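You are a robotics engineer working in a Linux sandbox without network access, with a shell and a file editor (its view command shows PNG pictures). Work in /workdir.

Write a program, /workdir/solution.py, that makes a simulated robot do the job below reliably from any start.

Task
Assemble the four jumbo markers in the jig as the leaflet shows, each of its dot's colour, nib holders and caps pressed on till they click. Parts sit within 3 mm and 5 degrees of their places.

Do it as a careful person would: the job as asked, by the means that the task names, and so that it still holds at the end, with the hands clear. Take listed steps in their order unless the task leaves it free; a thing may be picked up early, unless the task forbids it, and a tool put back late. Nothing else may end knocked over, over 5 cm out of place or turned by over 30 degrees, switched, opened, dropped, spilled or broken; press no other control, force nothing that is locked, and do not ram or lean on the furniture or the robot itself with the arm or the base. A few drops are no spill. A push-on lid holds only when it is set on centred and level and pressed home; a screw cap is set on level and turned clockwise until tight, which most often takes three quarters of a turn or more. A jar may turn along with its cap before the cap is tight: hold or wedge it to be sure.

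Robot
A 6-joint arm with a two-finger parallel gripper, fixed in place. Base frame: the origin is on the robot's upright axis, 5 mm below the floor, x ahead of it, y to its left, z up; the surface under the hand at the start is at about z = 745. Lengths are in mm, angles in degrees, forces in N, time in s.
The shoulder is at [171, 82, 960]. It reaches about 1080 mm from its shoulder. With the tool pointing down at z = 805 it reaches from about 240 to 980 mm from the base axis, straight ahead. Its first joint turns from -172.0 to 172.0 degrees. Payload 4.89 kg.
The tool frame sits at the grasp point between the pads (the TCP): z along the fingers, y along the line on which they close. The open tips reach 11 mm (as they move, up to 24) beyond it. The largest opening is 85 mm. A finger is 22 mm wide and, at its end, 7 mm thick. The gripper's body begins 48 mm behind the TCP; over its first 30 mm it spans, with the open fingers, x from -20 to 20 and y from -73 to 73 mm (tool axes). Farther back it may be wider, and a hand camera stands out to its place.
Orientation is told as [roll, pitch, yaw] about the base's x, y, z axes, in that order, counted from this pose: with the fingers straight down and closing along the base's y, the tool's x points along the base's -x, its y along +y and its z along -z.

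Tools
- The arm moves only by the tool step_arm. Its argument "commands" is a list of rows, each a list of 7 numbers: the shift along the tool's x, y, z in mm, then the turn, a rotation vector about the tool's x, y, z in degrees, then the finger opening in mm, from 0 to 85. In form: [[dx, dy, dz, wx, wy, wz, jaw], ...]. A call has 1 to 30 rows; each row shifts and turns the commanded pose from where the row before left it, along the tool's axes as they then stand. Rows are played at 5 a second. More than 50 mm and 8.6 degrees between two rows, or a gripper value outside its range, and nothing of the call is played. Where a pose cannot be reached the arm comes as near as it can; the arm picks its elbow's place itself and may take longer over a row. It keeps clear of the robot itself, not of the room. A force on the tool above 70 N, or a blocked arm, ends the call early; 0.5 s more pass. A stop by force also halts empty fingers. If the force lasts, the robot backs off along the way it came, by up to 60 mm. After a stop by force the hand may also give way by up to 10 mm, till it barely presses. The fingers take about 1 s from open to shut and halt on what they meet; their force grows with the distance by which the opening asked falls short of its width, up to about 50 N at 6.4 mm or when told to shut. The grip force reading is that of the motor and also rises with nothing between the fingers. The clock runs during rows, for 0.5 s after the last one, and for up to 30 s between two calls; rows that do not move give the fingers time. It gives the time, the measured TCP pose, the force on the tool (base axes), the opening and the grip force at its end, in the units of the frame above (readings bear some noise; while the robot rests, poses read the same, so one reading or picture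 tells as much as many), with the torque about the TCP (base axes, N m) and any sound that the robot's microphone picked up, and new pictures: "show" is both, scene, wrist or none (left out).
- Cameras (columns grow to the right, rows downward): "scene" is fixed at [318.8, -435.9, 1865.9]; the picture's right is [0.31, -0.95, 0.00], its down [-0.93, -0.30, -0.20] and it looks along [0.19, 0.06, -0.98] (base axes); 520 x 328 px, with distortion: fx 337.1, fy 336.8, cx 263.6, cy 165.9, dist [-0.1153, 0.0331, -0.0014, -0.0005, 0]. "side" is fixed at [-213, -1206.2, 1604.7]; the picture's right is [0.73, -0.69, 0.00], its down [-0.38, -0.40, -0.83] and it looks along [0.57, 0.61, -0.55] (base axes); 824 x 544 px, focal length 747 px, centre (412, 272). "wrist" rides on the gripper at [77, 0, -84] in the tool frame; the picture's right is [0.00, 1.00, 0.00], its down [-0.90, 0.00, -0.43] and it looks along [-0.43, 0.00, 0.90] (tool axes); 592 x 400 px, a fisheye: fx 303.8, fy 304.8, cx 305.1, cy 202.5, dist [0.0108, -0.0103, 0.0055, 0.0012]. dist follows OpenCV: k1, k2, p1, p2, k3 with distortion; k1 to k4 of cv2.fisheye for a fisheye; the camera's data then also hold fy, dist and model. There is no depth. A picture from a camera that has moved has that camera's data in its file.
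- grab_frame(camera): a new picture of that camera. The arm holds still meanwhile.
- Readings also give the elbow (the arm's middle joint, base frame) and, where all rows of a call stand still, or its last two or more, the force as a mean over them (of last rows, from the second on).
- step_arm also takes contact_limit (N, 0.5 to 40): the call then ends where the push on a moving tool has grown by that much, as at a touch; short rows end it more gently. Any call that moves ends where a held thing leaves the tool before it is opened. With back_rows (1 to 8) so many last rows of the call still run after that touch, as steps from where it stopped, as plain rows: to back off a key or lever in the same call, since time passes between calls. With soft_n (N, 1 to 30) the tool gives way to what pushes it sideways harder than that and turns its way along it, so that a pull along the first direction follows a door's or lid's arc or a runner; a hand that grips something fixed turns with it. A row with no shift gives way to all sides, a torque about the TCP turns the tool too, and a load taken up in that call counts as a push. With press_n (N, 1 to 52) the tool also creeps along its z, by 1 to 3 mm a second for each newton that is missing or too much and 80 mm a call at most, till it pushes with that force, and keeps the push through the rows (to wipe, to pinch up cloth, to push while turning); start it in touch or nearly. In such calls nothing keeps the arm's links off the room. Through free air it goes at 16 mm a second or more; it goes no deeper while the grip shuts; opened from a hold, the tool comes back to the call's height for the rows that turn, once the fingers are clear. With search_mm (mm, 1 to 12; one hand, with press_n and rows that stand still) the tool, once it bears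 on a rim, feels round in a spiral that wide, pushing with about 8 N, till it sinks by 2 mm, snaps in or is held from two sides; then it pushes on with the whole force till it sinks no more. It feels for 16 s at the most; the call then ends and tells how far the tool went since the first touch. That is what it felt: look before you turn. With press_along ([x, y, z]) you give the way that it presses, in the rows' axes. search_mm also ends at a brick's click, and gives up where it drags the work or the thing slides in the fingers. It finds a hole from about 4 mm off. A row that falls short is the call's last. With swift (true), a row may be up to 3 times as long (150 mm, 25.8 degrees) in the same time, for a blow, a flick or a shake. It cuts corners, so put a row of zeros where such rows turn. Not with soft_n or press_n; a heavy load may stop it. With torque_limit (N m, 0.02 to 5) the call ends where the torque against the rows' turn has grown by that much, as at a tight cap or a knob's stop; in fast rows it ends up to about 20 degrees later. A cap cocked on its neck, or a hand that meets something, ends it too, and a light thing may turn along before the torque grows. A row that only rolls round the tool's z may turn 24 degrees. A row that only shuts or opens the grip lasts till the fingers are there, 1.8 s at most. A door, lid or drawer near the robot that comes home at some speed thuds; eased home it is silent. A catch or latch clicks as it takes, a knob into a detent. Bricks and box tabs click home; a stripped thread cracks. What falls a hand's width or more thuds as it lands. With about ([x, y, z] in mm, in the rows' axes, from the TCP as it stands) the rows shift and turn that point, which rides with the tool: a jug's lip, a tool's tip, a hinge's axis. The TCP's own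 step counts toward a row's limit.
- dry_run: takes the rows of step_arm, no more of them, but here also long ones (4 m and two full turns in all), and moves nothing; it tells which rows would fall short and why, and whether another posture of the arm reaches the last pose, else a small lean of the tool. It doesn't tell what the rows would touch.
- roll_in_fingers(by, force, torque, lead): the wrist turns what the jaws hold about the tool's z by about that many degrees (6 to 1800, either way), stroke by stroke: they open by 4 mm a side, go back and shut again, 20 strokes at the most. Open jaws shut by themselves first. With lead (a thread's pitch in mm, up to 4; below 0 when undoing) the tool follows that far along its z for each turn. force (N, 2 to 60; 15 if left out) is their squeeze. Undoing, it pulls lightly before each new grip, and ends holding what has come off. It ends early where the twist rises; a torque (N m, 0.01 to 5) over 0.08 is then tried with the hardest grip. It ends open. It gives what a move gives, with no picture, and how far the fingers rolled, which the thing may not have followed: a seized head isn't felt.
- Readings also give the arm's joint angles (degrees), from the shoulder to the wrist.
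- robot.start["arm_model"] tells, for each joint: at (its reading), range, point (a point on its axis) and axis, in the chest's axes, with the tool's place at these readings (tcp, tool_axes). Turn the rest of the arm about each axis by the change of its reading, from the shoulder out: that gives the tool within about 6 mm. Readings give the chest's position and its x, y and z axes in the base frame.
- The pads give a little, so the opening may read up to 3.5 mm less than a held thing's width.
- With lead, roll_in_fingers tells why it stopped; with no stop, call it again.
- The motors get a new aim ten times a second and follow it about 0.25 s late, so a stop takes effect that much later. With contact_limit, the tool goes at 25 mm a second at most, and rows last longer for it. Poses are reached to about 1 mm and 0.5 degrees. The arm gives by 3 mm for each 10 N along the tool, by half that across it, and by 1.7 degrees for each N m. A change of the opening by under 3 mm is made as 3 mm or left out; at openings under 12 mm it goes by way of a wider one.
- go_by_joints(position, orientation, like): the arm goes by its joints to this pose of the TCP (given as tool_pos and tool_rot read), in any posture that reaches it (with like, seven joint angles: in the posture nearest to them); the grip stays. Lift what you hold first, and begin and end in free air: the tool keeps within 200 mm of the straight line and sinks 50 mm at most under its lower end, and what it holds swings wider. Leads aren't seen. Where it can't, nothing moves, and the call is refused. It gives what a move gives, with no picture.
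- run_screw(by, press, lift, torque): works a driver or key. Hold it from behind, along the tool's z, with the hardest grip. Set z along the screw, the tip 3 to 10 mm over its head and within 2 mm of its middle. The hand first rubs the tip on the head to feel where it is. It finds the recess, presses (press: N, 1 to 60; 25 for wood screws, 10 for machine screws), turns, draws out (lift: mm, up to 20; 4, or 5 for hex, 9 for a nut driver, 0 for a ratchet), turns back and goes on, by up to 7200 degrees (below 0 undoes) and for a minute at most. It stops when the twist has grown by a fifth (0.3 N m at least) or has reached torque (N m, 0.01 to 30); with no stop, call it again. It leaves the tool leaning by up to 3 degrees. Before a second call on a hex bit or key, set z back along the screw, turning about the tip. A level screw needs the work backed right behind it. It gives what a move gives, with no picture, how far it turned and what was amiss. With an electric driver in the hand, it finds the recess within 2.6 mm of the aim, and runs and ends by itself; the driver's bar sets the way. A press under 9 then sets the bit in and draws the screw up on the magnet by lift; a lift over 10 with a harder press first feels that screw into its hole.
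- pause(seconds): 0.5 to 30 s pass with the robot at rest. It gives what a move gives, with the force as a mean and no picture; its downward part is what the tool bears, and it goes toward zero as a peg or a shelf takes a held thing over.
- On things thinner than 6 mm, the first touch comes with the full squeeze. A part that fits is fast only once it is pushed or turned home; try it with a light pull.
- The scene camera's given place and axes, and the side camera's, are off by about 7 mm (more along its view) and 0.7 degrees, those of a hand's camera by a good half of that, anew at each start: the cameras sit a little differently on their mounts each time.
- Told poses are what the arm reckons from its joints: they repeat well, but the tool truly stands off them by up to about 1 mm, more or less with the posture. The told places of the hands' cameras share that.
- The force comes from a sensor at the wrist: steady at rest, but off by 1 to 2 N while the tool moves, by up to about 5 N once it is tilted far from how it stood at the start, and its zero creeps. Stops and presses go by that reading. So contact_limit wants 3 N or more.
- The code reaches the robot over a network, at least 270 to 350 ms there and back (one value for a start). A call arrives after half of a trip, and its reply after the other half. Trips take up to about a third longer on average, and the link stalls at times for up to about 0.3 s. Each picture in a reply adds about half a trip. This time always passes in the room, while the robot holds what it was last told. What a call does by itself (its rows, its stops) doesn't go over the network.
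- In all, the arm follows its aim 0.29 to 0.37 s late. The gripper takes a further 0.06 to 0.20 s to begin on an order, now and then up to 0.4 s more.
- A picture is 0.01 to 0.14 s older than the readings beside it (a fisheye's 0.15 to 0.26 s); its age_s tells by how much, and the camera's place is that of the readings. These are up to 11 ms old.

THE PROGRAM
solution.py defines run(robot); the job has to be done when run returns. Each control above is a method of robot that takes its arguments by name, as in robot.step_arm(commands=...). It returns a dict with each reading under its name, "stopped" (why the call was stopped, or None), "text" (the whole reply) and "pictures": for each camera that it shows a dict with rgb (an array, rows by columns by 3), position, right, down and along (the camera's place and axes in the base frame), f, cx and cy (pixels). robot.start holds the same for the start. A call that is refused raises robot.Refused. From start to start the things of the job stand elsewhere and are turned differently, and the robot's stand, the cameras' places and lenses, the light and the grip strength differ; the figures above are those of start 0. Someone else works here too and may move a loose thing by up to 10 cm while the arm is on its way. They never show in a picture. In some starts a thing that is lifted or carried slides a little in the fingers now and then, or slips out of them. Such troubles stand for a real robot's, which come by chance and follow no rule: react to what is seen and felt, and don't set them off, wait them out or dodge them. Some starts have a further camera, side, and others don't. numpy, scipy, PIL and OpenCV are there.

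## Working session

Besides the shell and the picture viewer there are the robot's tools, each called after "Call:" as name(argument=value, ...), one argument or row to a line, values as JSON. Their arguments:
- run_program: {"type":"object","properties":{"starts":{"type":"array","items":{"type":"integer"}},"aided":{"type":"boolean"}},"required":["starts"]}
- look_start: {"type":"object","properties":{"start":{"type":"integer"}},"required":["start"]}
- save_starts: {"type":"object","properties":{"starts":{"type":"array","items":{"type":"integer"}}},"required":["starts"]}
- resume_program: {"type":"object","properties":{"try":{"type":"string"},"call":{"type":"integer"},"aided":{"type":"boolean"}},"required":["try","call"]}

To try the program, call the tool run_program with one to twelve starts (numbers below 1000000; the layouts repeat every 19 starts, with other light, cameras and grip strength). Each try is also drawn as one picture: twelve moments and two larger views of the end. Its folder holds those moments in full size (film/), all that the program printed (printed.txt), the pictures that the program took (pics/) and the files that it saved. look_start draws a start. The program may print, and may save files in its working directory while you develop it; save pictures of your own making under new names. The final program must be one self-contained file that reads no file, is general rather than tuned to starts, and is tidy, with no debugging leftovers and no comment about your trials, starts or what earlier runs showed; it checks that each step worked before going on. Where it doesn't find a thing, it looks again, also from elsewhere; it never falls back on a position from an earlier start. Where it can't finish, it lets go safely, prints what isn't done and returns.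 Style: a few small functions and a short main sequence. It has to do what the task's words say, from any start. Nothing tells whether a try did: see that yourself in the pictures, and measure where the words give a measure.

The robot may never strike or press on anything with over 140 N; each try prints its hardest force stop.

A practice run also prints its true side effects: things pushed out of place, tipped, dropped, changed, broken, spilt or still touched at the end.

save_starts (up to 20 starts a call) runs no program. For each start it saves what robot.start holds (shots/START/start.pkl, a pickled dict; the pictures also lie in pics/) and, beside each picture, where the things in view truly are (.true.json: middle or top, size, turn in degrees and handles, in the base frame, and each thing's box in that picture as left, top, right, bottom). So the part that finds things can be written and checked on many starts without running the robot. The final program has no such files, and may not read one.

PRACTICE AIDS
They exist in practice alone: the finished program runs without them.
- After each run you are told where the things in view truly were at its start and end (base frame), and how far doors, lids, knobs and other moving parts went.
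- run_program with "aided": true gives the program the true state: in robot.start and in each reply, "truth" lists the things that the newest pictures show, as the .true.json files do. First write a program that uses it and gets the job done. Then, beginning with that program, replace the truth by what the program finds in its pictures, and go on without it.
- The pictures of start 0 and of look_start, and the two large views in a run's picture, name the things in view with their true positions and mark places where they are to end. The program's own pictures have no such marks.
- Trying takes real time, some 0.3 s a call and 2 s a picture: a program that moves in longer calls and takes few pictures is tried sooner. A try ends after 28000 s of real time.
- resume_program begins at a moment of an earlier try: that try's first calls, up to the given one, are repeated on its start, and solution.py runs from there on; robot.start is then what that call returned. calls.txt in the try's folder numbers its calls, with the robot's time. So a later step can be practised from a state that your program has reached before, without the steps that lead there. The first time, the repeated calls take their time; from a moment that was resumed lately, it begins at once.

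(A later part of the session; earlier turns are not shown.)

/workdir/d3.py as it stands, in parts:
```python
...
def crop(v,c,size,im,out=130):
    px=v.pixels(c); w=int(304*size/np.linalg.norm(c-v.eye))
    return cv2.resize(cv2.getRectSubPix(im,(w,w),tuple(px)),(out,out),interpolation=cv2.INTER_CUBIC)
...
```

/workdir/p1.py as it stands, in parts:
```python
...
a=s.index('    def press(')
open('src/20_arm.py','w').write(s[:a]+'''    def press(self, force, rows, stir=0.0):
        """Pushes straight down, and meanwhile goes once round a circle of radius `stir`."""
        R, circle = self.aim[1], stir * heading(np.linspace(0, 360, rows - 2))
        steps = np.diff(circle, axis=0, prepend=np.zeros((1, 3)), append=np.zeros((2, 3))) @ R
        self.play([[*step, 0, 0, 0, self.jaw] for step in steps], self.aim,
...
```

```bash
cd /workdir && rm -rf src_v7_054 && cp -r src src_v7_054 && cp solution.py solution_054.py && ls runs/054_start115 runs/054_start115/film && ls runs/054_start115/pics | tail -10 && python3 -c "
from PIL import Image
import glob
for f in sorted(glob.glob('runs/054_start115/film/*'))+['runs/054_start115/film.png']:
    try: print(f, Image.open(f).size)
    except Exception as e: print(f,e)
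"; tail -12 runs/054_start115/calls.txt | cut -c1-220
```

```text
runs/054_start115:
calls.txt
film
film.png
pics
printed.txt
solution.py

runs/054_start115/film:
00_0s.png
01_43s.png
02_80s.png
03_145s.png
04_213s.png
05_304s.png
06_381s.png
07_540s.png
08_744s.png
09_928s.png
10_1089s.png
11_1226s.png
475_wrist.json
475_wrist.png
497_wrist.json
497_wrist.png
499_wrist.json
499_wrist.png
501_wrist.json
501_wrist.png
503_wrist.json
503_wrist.png
runs/054_start115/film/00_0s.png (640, 400)
runs/054_start115/film/01_43s.png (640, 400)
runs/054_start115/film/02_80s.png (640, 400)
runs/054_start115/film/03_145s.png (640, 400)
runs/054_start115/film/04_213s.png (640, 400)
runs/054_start115/film/05_304s.png (640, 400)
runs/054_start115/film/06_381s.png (640, 400)
runs/054_start115/film/07_540s.png (640, 400)
runs/054_start115/film/08_744s.png (640, 400)
runs/054_start115/film/09_928s.png (640, 400)
runs/054_start115/film/10_1089s.png (640, 400)
runs/054_start115/film/11_1226s.png (640, 400)
runs/054_start115/film.png (1280, 1000)
439 1209.3 s step_arm
440 1210.8 s step_arm
441 1212.9 s step_arm
442 1214.2 s step_arm
443 1216.0 s step_arm
444 1217.2 s step_arm
445 1219.0 s step_arm
446 1220.3 s step_arm
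447 1222.0 s step_arm
448 1223.2 s step_arm
449 1224.9 s step_arm
450 1226.2 s step_arm
```

View /workdir/runs/054_start117/film.png

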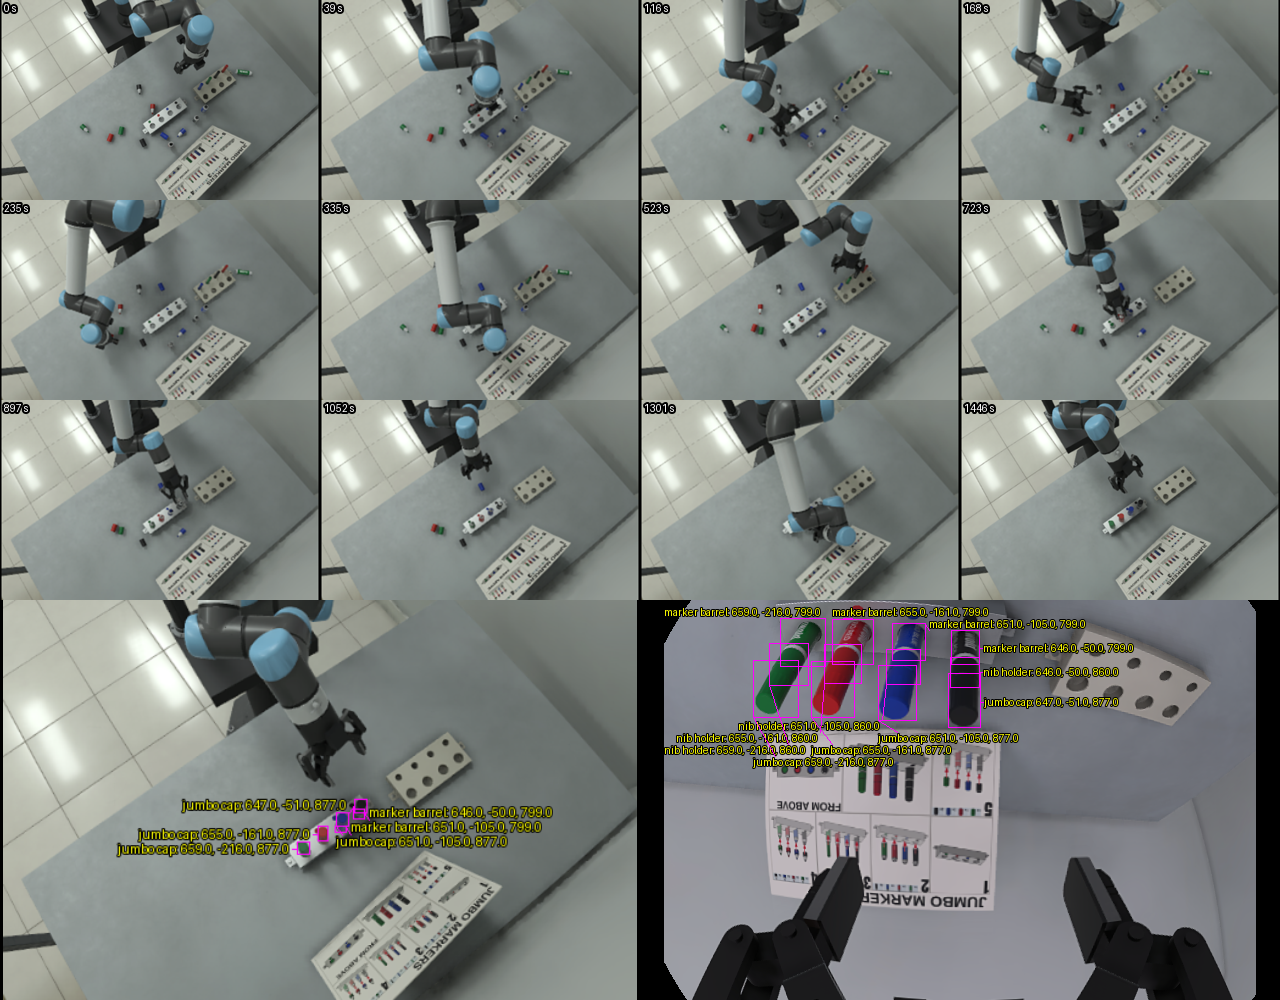

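```bash
cd /workdir && cat > fin.py <<'E'
import sys, glob
from PIL import Image, ImageDraw
run=sys.argv[1]; which=int(sys.argv[2]) if len(sys.argv)>2 else -2
ds=sorted(glob.glob(f'runs/{run}_start*'))
W,H=500,330
im=Image.new('RGB',(3*W,((len(ds)+2)//3)*H))
for i,d in enumerate(ds):
    fs=sorted(glob.glob(d+'/pics/*_wrist.png'),key=lambda f:int(f.split('/')[-1].split('_')[0]))
    p=Image.open(fs[which]).convert('RGB').crop((130,40,480,271)).resize((W,H),Image.LANCZOS).rotate(180)
    ImageDraw.Draw(p).text((5,5),d.split('start')[-1],fill=(255,255,0))
    im.paste(p,((i%3)*W,(i//3)*H))
im.save('v/a.png')
E
python3 fin.py 054
```

```text
(no output)
```

View /workdir/v/a.png

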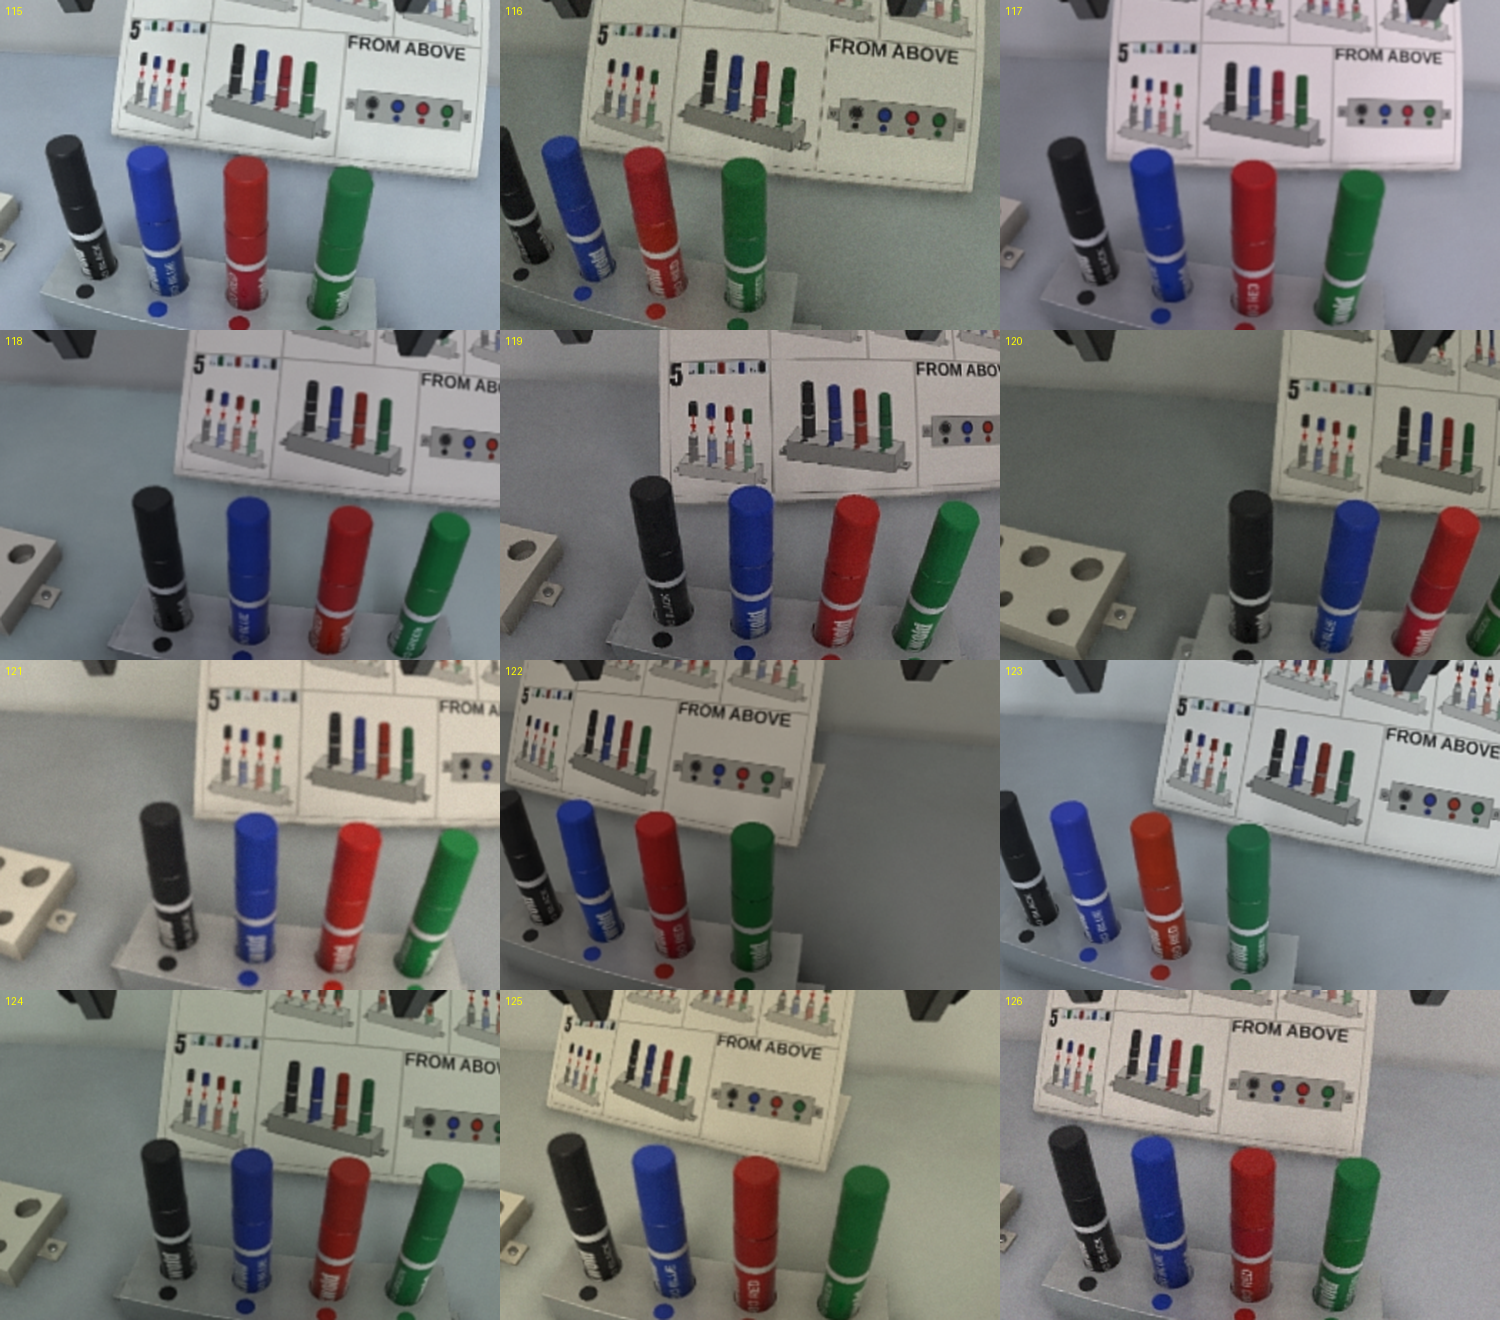

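Call:
run_program(
  starts=[127,128,129,130,131,132,133],
  aided=false,
)

```text
start 127: the program ran to its end; ended at 1132 s after 441 calls; force stops 0; side effects: none; picture: runs/055_start127/film.png
truly, at the start (base frame, mm): marker barrel middle [672.0, 219.0, 778.0], turned 116.0 degrees; ink core middle [346.0, 532.0, 786.0], turned -38.0 degrees; marker barrel middle [312.0, 671.0, 778.0], turned 151.0 degrees; ink core middle [431.0, 465.0, 786.0], turned -38.0 degrees; marker barrel middle [517.0, 216.0, 778.0], turned -22.0 degrees; ink core middle [303.0, 565.0, 786.0], turned -38.0 degrees; marker barrel middle [620.0, 457.0, 778.0], turned 105.0 degrees; ink core middle [388.0, 498.0, 786.0], turned -38.0 degrees; nib holder middle [891.0, 153.0, 747.0], turned 86.0 degrees; jumbo cap middle [601.0, 271.0, 746.0], turned 1.0 degrees; nib holder middle [794.0, 315.0, 747.0], turned 110.0 degrees; jumbo cap middle [715.0, 136.0, 746.0], turned 67.0 degrees; nib holder middle [854.0, -4.0, 747.0], turned -107.0 degrees; jumbo cap middle [825.0, 243.0, 746.0], turned 13.0 degrees; nib holder middle [596.0, 176.0, 747.0], turned -92.0 degrees; jumbo cap middle [698.0, 396.0, 746.0], turned 1.0 degrees
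truly, at the end (base frame, mm): marker barrel middle [560.0, 382.0, 783.0], turned 109.0 degrees; ink core middle [560.0, 381.0, 791.0], turned -72.0 degrees; marker barrel middle [603.0, 348.0, 783.0], turned 100.0 degrees; ink core middle [603.0, 348.0, 791.0], turned -59.0 degrees; marker barrel middle [645.0, 315.0, 783.0], turned -10.0 degrees; ink core middle [645.0, 315.0, 791.0], turned -70.0 degrees; marker barrel middle [688.0, 282.0, 783.0], turned 71.0 degrees; ink core middle [689.0, 282.0, 791.0], turned -69.0 degrees; nib holder middle [560.0, 382.0, 843.0], turned -149.0 degrees; jumbo cap middle [560.0, 382.0, 860.0], turned -144.0 degrees; nib holder middle [603.0, 348.0, 843.0], turned -131.0 degrees; jumbo cap middle [603.0, 348.0, 860.0], turned -144.0 degrees; nib holder middle [646.0, 315.0, 844.0], turned -129.0 degrees; jumbo cap middle [646.0, 314.0, 860.0], turned -142.0 degrees; nib holder middle [688.0, 282.0, 843.0], turned -131.0 degrees; jumbo cap middle [688.0, 282.0, 860.0], turned -143.0 degrees
the black barrel may have been moved
all four markers are finished

start 128: the program ran to its end; ended at 1042 s after 410 calls; force stops 0; side effects: none; picture: runs/055_start128/film.png
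truly, at the start (base frame, mm): marker barrel middle [781.0, -207.0, 780.0], turned 117.0 degrees; ink core middle [674.0, 113.0, 788.0], turned -95.0 degrees; marker barrel middle [561.0, -57.0, 780.0], turned -13.0 degrees; ink core middle [666.0, 9.0, 788.0], turned -95.0 degrees; marker barrel middle [751.0, -259.0, 780.0], turned -110.0 degrees; ink core middle [678.0, 165.0, 788.0], turned -95.0 degrees; marker barrel middle [719.0, -149.0, 780.0], turned -76.0 degrees; ink core middle [670.0, 61.0, 788.0], turned -95.0 degrees; nib holder middle [472.0, -287.0, 750.0], turned -61.0 degrees; jumbo cap middle [566.0, -166.0, 750.0], turned 16.0 degrees; nib holder middle [469.0, -198.0, 750.0], turned -59.0 degrees; jumbo cap middle [445.0, -391.0, 750.0], turned 166.0 degrees; nib holder middle [731.0, -326.0, 750.0], turned 65.0 degrees; jumbo cap middle [468.0, -574.0, 750.0], turned 76.0 degrees; nib holder middle [776.0, -695.0, 750.0], turned -157.0 degrees; jumbo cap middle [630.0, -424.0, 750.0], turned -88.0 degrees
truly, at the end (base frame, mm): marker barrel middle [667.0, -150.0, 786.0], turned 67.0 degrees; ink core middle [667.0, -150.0, 793.0], turned -113.0 degrees; marker barrel middle [663.0, -202.0, 786.0], turned -23.0 degrees; ink core middle [663.0, -203.0, 793.0], turned -116.0 degrees; marker barrel middle [659.0, -255.0, 786.0], turned -139.0 degrees; ink core middle [659.0, -255.0, 793.0], turned -124.0 degrees; marker barrel middle [655.0, -306.0, 786.0], turned -97.0 degrees; ink core middle [655.0, -307.0, 793.0], turned -129.0 degrees; nib holder middle [667.0, -150.0, 844.0], turned 171.0 degrees; jumbo cap middle [667.0, -150.0, 860.0], turned -84.0 degrees; nib holder middle [663.0, -202.0, 844.0], turned 170.0 degrees; jumbo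 cap middle [663.0, -202.0, 860.0], turned 159.0 degrees; nib holder middle [659.0, -254.0, 844.0], turned 171.0 degrees; jumbo cap middle [659.0, -254.0, 860.0], turned 161.0 degrees; nib holder middle [655.0, -306.0, 844.0], turned 170.0 degrees; jumbo cap middle [655.0, -306.0, 860.0], turned 160.0 degrees
the black cap may have been moved
all four markers are finished

start 129: the program ran to its end; ended at 1258 s after 490 calls; force stops 0; side effects: none; picture: runs/055_start129/film.png
truly, at the start (base frame, mm): marker barrel middle [502.0, -148.0, 792.0], turned 35.0 degrees; ink core middle [569.0, 77.0, 800.0], turned -88.0 degrees; marker barrel middle [602.0, -110.0, 779.0], turned 54.0 degrees; ink core middle [572.0, -29.0, 800.0], turned -88.0 degrees; marker barrel middle [682.0, -190.0, 792.0], turned 73.0 degrees; ink core middle [567.0, 130.0, 800.0], turned -88.0 degrees; marker barrel middle [604.0, 192.0, 792.0], turned 107.0 degrees; ink core middle [570.0, 24.0, 800.0], turned -88.0 degrees; nib holder middle [438.0, -376.0, 762.0], turned 152.0 degrees; jumbo cap middle [676.0, -401.0, 761.0], turned 63.0 degrees; nib holder middle [617.0, -612.0, 762.0], turned 175.0 degrees; jumbo cap middle [761.0, -477.0, 761.0], turned 165.0 degrees; nib holder middle [616.0, -704.0, 762.0], turned 83.0 degrees; jumbo cap middle [737.0, -364.0, 761.0], turned -163.0 degrees; nib holder middle [530.0, -279.0, 762.0], turned 132.0 degrees; jumbo cap middle [486.0, -460.0, 761.0], turned 132.0 degrees
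truly, at the end (base frame, mm): marker barrel middle [590.0, -184.0, 798.0], turned -5.0 degrees; ink core middle [591.0, -185.0, 805.0], turned -133.0 degrees; marker barrel middle [592.0, -238.0, 798.0], turned 166.0 degrees; ink core middle [593.0, -237.0, 805.0], turned -108.0 degrees; marker barrel middle [594.0, -291.0, 798.0], turned 65.0 degrees; ink core middle [594.0, -291.0, 805.0], turned -134.0 degrees; marker barrel middle [595.0, -344.0, 798.0], turned 45.0 degrees; ink core middle [595.0, -343.0, 805.0], turned -111.0 degrees; nib holder middle [590.0, -184.0, 857.0], turned 160.0 degrees; jumbo cap middle [590.0, -184.0, 873.0], turned 166.0 degrees; nib holder middle [592.0, -238.0, 857.0], turned 169.0 degrees; jumbo cap middle [592.0, -238.0, 873.0], turned 164.0 degrees; nib holder middle [594.0, -291.0, 857.0], turned 165.0 degrees; jumbo cap middle [594.0, -291.0, 873.0], turned 161.0 degrees; nib holder middle [595.0, -344.0, 857.0], turned 40.0 degrees; jumbo cap middle [595.0, -344.0, 873.0], turned 94.0 degrees
the green nib holder may have been moved
a move was cut short (stopped in row 22: the held thing left the tool; the commanded pose is now the measured one)
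all four markers are finished

start 130: the program ran to its end; ended at 1314 s after 506 calls; force stops 0; side effects: none; picture: runs/055_start130/film.png
truly, at the start (base frame, mm): marker barrel middle [550.0, 0.0, 787.0], turned -99.0 degrees; ink core middle [605.0, 283.0, 795.0], turned -83.0 degrees; marker barrel middle [528.0, 194.0, 787.0], turned 59.0 degrees; ink core middle [617.0, 180.0, 795.0], turned -83.0 degrees; marker barrel middle [866.0, 194.0, 787.0], turned 137.0 degrees; ink core middle [598.0, 335.0, 795.0], turned -83.0 degrees; marker barrel middle [724.0, 36.0, 787.0], turned -159.0 degrees; ink core middle [611.0, 231.0, 795.0], turned -83.0 degrees; nib holder middle [701.0, -326.0, 758.0], turned 77.0 degrees; jumbo cap middle [720.0, -11.0, 757.0], turned 20.0 degrees; nib holder middle [563.0, -512.0, 758.0], turned -89.0 degrees; jumbo cap middle [791.0, -196.0, 757.0], turned 80.0 degrees; nib holder middle [722.0, -119.0, 758.0], turned 142.0 degrees; jumbo cap middle [711.0, -255.0, 757.0], turned -76.0 degrees; nib holder middle [909.0, -407.0, 758.0], turned 13.0 degrees; jumbo cap middle [777.0, -304.0, 757.0], turned 84.0 degrees
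truly, at the end (base frame, mm): marker barrel middle [648.0, 24.0, 793.0], turned -103.0 degrees; ink core middle [649.0, 23.0, 800.0], turned -126.0 degrees; marker barrel middle [655.0, -28.0, 793.0], turned 3.0 degrees; ink core middle [655.0, -28.0, 800.0], turned -101.0 degrees; marker barrel middle [661.0, -80.0, 793.0], turned 88.0 degrees; ink core middle [661.0, -80.0, 800.0], turned -133.0 degrees; marker barrel middle [667.0, -132.0, 793.0], turned 154.0 degrees; ink core middle [667.0, -132.0, 800.0], turned -115.0 degrees; nib holder middle [649.0, 24.0, 851.0], turned -176.0 degrees; jumbo cap middle [649.0, 25.0, 867.0], turned 178.0 degrees; nib holder middle [655.0, -28.0, 851.0], turned -179.0 degrees; jumbo cap middle [655.0, -28.0, 866.0], turned -176.0 degrees; nib holder middle [661.0, -80.0, 851.0], turned 166.0 degrees; jumbo cap middle [661.0, -80.0, 866.0], turned 161.0 degrees; nib holder middle [667.0, -132.0, 851.0], turned 177.0 degrees; jumbo cap middle [667.0, -132.0, 866.0], turned -59.0 degrees
a move was cut short (stopped in row 7: the held thing left the tool; the commanded pose is now the measured one)
a move was cut short (stopped in row 7: the held thing left the tool; the commanded pose is now the measured one)
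all four markers are finished

start 131: the program ran to its end; ended at 1344 s after 500 calls; force stops 0; side effects: none; picture: runs/055_start131/film.png
truly, at the start (base frame, mm): marker barrel middle [323.0, -322.0, 782.0], turned -8.0 degrees; ink core middle [573.0, -422.0, 790.0], turned -142.0 degrees; marker barrel middle [410.0, -474.0, 782.0], turned 11.0 degrees; ink core middle [489.0, -488.0, 790.0], turned -142.0 degrees; marker barrel middle [218.0, -456.0, 782.0], turned 139.0 degrees; ink core middle [615.0, -389.0, 790.0], turned -142.0 degrees; marker barrel middle [699.0, -534.0, 782.0], turned -165.0 degrees; ink core middle [531.0, -455.0, 790.0], turned -142.0 degrees; nib holder middle [70.0, -582.0, 751.0], turned 176.0 degrees; jumbo cap middle [282.0, -508.0, 751.0], turned -17.0 degrees; nib holder middle [97.0, -729.0, 751.0], turned 12.0 degrees; jumbo cap middle [-6.0, -898.0, 751.0], turned -84.0 degrees; nib holder middle [255.0, -610.0, 751.0], turned -37.0 degrees; jumbo cap middle [140.0, -793.0, 751.0], turned 156.0 degrees; nib holder middle [-79.0, -833.0, 751.0], turned 78.0 degrees; jumbo cap middle [314.0, -779.0, 751.0], turned 142.0 degrees
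truly, at the end (base frame, mm): marker barrel middle [377.0, -595.0, 787.0], turned -69.0 degrees; ink core middle [376.0, -595.0, 794.0], turned -164.0 degrees; marker barrel middle [334.0, -629.0, 787.0], turned -1.0 degrees; ink core middle [334.0, -629.0, 794.0], turned -169.0 degrees; marker barrel middle [293.0, -662.0, 787.0], turned 97.0 degrees; ink core middle [293.0, -662.0, 794.0], turned 163.0 degrees; marker barrel middle [251.0, -694.0, 787.0], turned 162.0 degrees; ink core middle [251.0, -694.0, 794.0], turned -180.0 degrees; nib holder middle [377.0, -595.0, 846.0], turned 108.0 degrees; jumbo cap middle [377.0, -595.0, 863.0], turned 116.0 degrees; nib holder middle [334.0, -629.0, 846.0], turned 119.0 degrees; jumbo cap middle [334.0, -629.0, 863.0], turned 145.0 degrees; nib holder middle [293.0, -662.0, 846.0], turned 108.0 degrees; jumbo cap middle [293.0, -662.0, 863.0], turned 126.0 degrees; nib holder middle [251.0, -694.0, 846.0], turned 96.0 degrees; jumbo cap middle [251.0, -694.0, 863.0], turned 133.0 degrees
all four markers are finished

start 132: the program ran to its end; ended at 1093 s after 407 calls; force stops 0; side effects: none; picture: runs/055_start132/film.png
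truly, at the start (base frame, mm): marker barrel middle [687.0, 120.0, 787.0], turned 52.0 degrees; ink core middle [566.0, 153.0, 795.0], turned -92.0 degrees; marker barrel middle [561.0, 309.0, 787.0], turned -107.0 degrees; ink core middle [562.0, 44.0, 795.0], turned -92.0 degrees; marker barrel middle [422.0, -178.0, 787.0], turned -26.0 degrees; ink core middle [568.0, 207.0, 795.0], turned -92.0 degrees; marker barrel middle [492.0, -194.0, 787.0], turned 125.0 degrees; ink core middle [564.0, 98.0, 795.0], turned -92.0 degrees; nib holder middle [443.0, -546.0, 756.0], turned -132.0 degrees; jumbo cap middle [525.0, -462.0, 755.0], turned 169.0 degrees; nib holder middle [491.0, -402.0, 756.0], turned -110.0 degrees; jumbo cap middle [452.0, -334.0, 755.0], turned -97.0 degrees; nib holder middle [349.0, -547.0, 756.0], turned -32.0 degrees; jumbo cap middle [708.0, -517.0, 755.0], turned 44.0 degrees; nib holder middle [601.0, -515.0, 756.0], turned -51.0 degrees; jumbo cap middle [627.0, -86.0, 755.0], turned 65.0 degrees
truly, at the end (base frame, mm): marker barrel middle [572.0, -109.0, 792.0], turned 35.0 degrees; ink core middle [572.0, -109.0, 800.0], turned -135.0 degrees; marker barrel middle [570.0, -163.0, 792.0], turned 173.0 degrees; ink core middle [570.0, -164.0, 800.0], turned -111.0 degrees; marker barrel middle [568.0, -217.0, 792.0], turned -57.0 degrees; ink core middle [569.0, -218.0, 800.0], turned -133.0 degrees; marker barrel middle [566.0, -271.0, 792.0], turned 114.0 degrees; ink core middle [566.0, -271.0, 800.0], turned -133.0 degrees; nib holder middle [572.0, -109.0, 852.0], turned 160.0 degrees; jumbo cap middle [572.0, -109.0, 869.0], turned 148.0 degrees; nib holder middle [570.0, -163.0, 852.0], turned 160.0 degrees; jumbo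 cap middle [570.0, -163.0, 869.0], turned 176.0 degrees; nib holder middle [568.0, -217.0, 852.0], turned 160.0 degrees; jumbo cap middle [568.0, -217.0, 869.0], turned 171.0 degrees; nib holder middle [566.0, -271.0, 852.0], turned 161.0 degrees; jumbo cap middle [566.0, -271.0, 869.0], turned 173.0 degrees
all four markers are finished

start 133: the program ran to its end; ended at 1280 s after 461 calls; force stops 0; side effects: none; picture: runs/055_start133/film.png
truly, at the start (base frame, mm): marker barrel middle [547.0, -110.0, 788.0], turned -58.0 degrees; ink core middle [604.0, 16.0, 796.0], turned -94.0 degrees; marker barrel middle [745.0, 65.0, 788.0], turned -145.0 degrees; ink core middle [598.0, -90.0, 796.0], turned -94.0 degrees; marker barrel middle [734.0, -345.0, 788.0], turned -70.0 degrees; ink core middle [608.0, 68.0, 796.0], turned -94.0 degrees; marker barrel middle [722.0, -91.0, 788.0], turned 163.0 degrees; ink core middle [601.0, -37.0, 796.0], turned -94.0 degrees; nib holder middle [768.0, -710.0, 757.0], turned 48.0 degrees; jumbo cap middle [437.0, -457.0, 757.0], turned -101.0 degrees; nib holder middle [531.0, -418.0, 757.0], turned -115.0 degrees; jumbo cap middle [427.0, -592.0, 757.0], turned 20.0 degrees; nib holder middle [684.0, -600.0, 757.0], turned -121.0 degrees; jumbo cap middle [624.0, -788.0, 757.0], turned 158.0 degrees; nib holder middle [492.0, -318.0, 757.0], turned -107.0 degrees; jumbo cap middle [439.0, -339.0, 757.0], turned -3.0 degrees
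truly, at the end (base frame, mm): marker barrel middle [601.0, -247.0, 793.0], turned -68.0 degrees; ink core middle [602.0, -248.0, 800.0], turned -112.0 degrees; marker barrel middle [598.0, -300.0, 793.0], turned 163.0 degrees; ink core middle [598.0, -300.0, 800.0], turned -107.0 degrees; marker barrel middle [594.0, -352.0, 793.0], turned -91.0 degrees; ink core middle [595.0, -352.0, 800.0], turned -131.0 degrees; marker barrel middle [591.0, -405.0, 793.0], turned 144.0 degrees; ink core middle [591.0, -406.0, 800.0], turned -125.0 degrees; nib holder middle [601.0, -247.0, 852.0], turned -158.0 degrees; jumbo cap middle [601.0, -247.0, 868.0], turned -42.0 degrees; nib holder middle [598.0, -300.0, 852.0], turned -132.0 degrees; jumbo cap middle [598.0, -300.0, 868.0], turned 162.0 degrees; nib holder middle [594.0, -352.0, 852.0], turned 170.0 degrees; jumbo cap middle [594.0, -352.0, 868.0], turned 159.0 degrees; nib holder middle [591.0, -405.0, 852.0], turned 170.0 degrees; jumbo cap middle [591.0, -405.0, 868.0], turned 162.0 degrees
the black cap may have been moved
all four markers are finished
```

```bash
cd /workdir && grep -v "step_arm$" runs/054_start123/calls.txt | cut -c1-200 | grep -i -n "force\|70" | head; grep -v "step_arm$" runs/054_start123/calls.txt | cut -c1-160 | head -5
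```

```text
(no output)
```

```bash
cd /workdir && sed -i 's/crop((130,40,480,271))/crop((90,0,520,284))/' fin.py && python3 fin.py 055 && cmp solution.py solution_054.py && cmp solution.py runs/055_start133/solution.py && echo same; grep -n "open(\|pickle\|truth\|\.save\|imwrite\|print(" solution.py; grep -c "left the tool" runs/05[45]_start*/printed.txt | grep -v ":0"; grep -c "moved" runs/05[45]_start*/printed.txt | grep -v ":0"
```

```text
same
1462:        print(trouble)
1528:    print("not fitted: " + ", ".join(undone) if undone else "all four markers are finished")
1536:        print(trouble)
runs/054_start117/printed.txt:3
runs/054_start124/printed.txt:1
runs/055_start129/printed.txt:1
runs/055_start130/printed.txt:2
runs/054_start116/printed.txt:1
runs/054_start119/printed.txt:1
runs/054_start126/printed.txt:1
runs/055_start127/printed.txt:1
runs/055_start128/printed.txt:1
runs/055_start129/printed.txt:1
runs/055_start133/printed.txt:1
```

View /workdir/v/a.png

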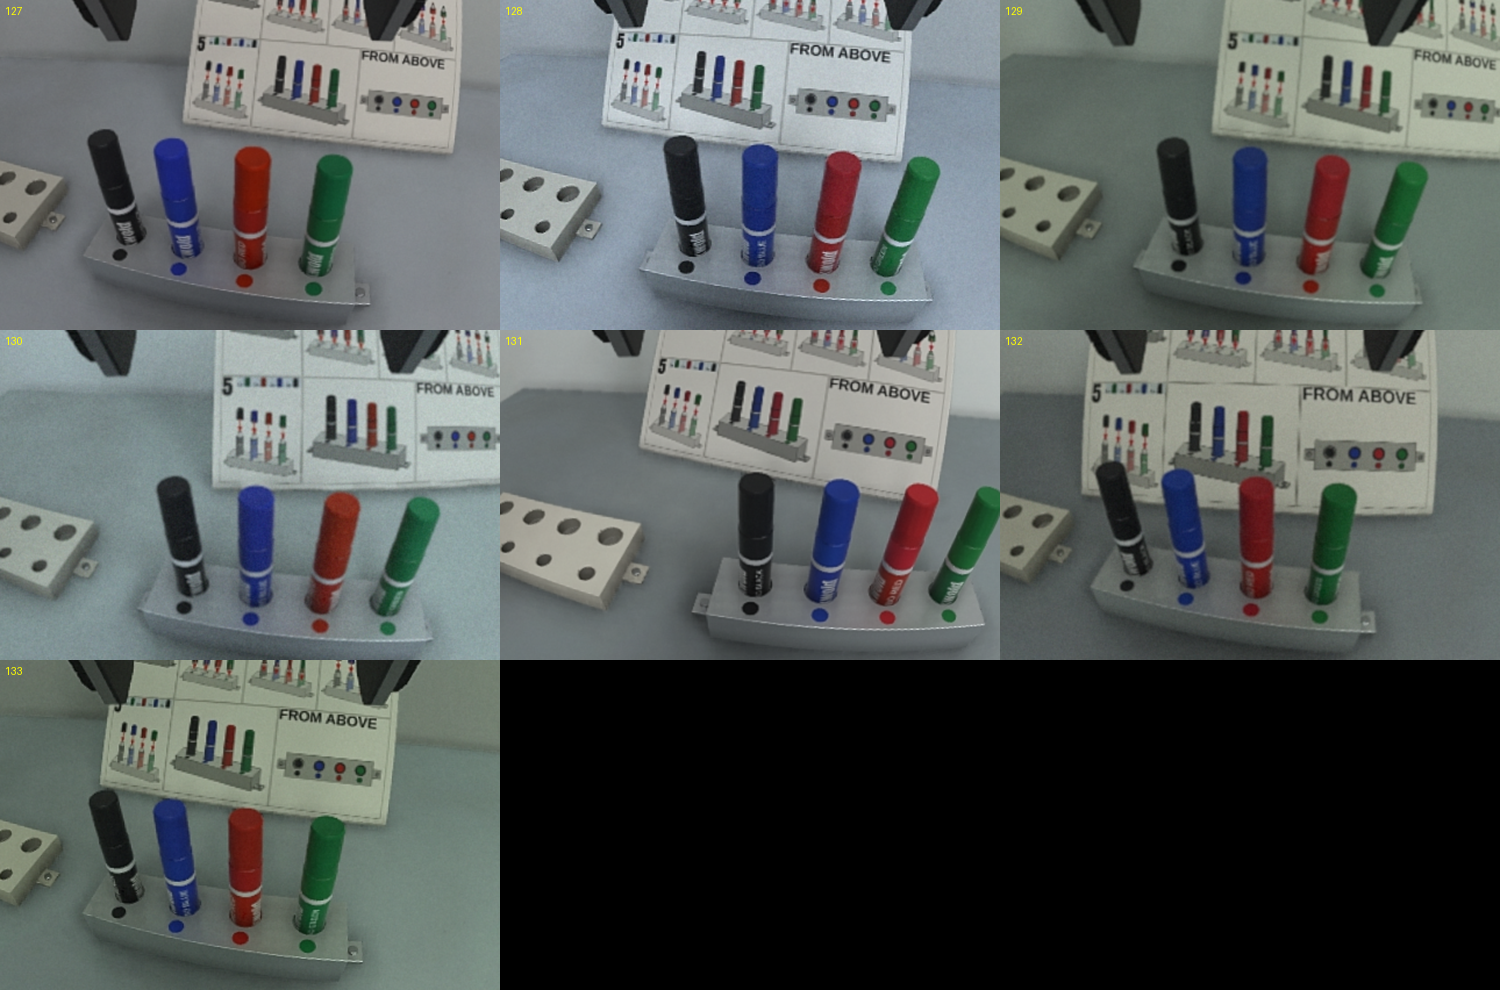

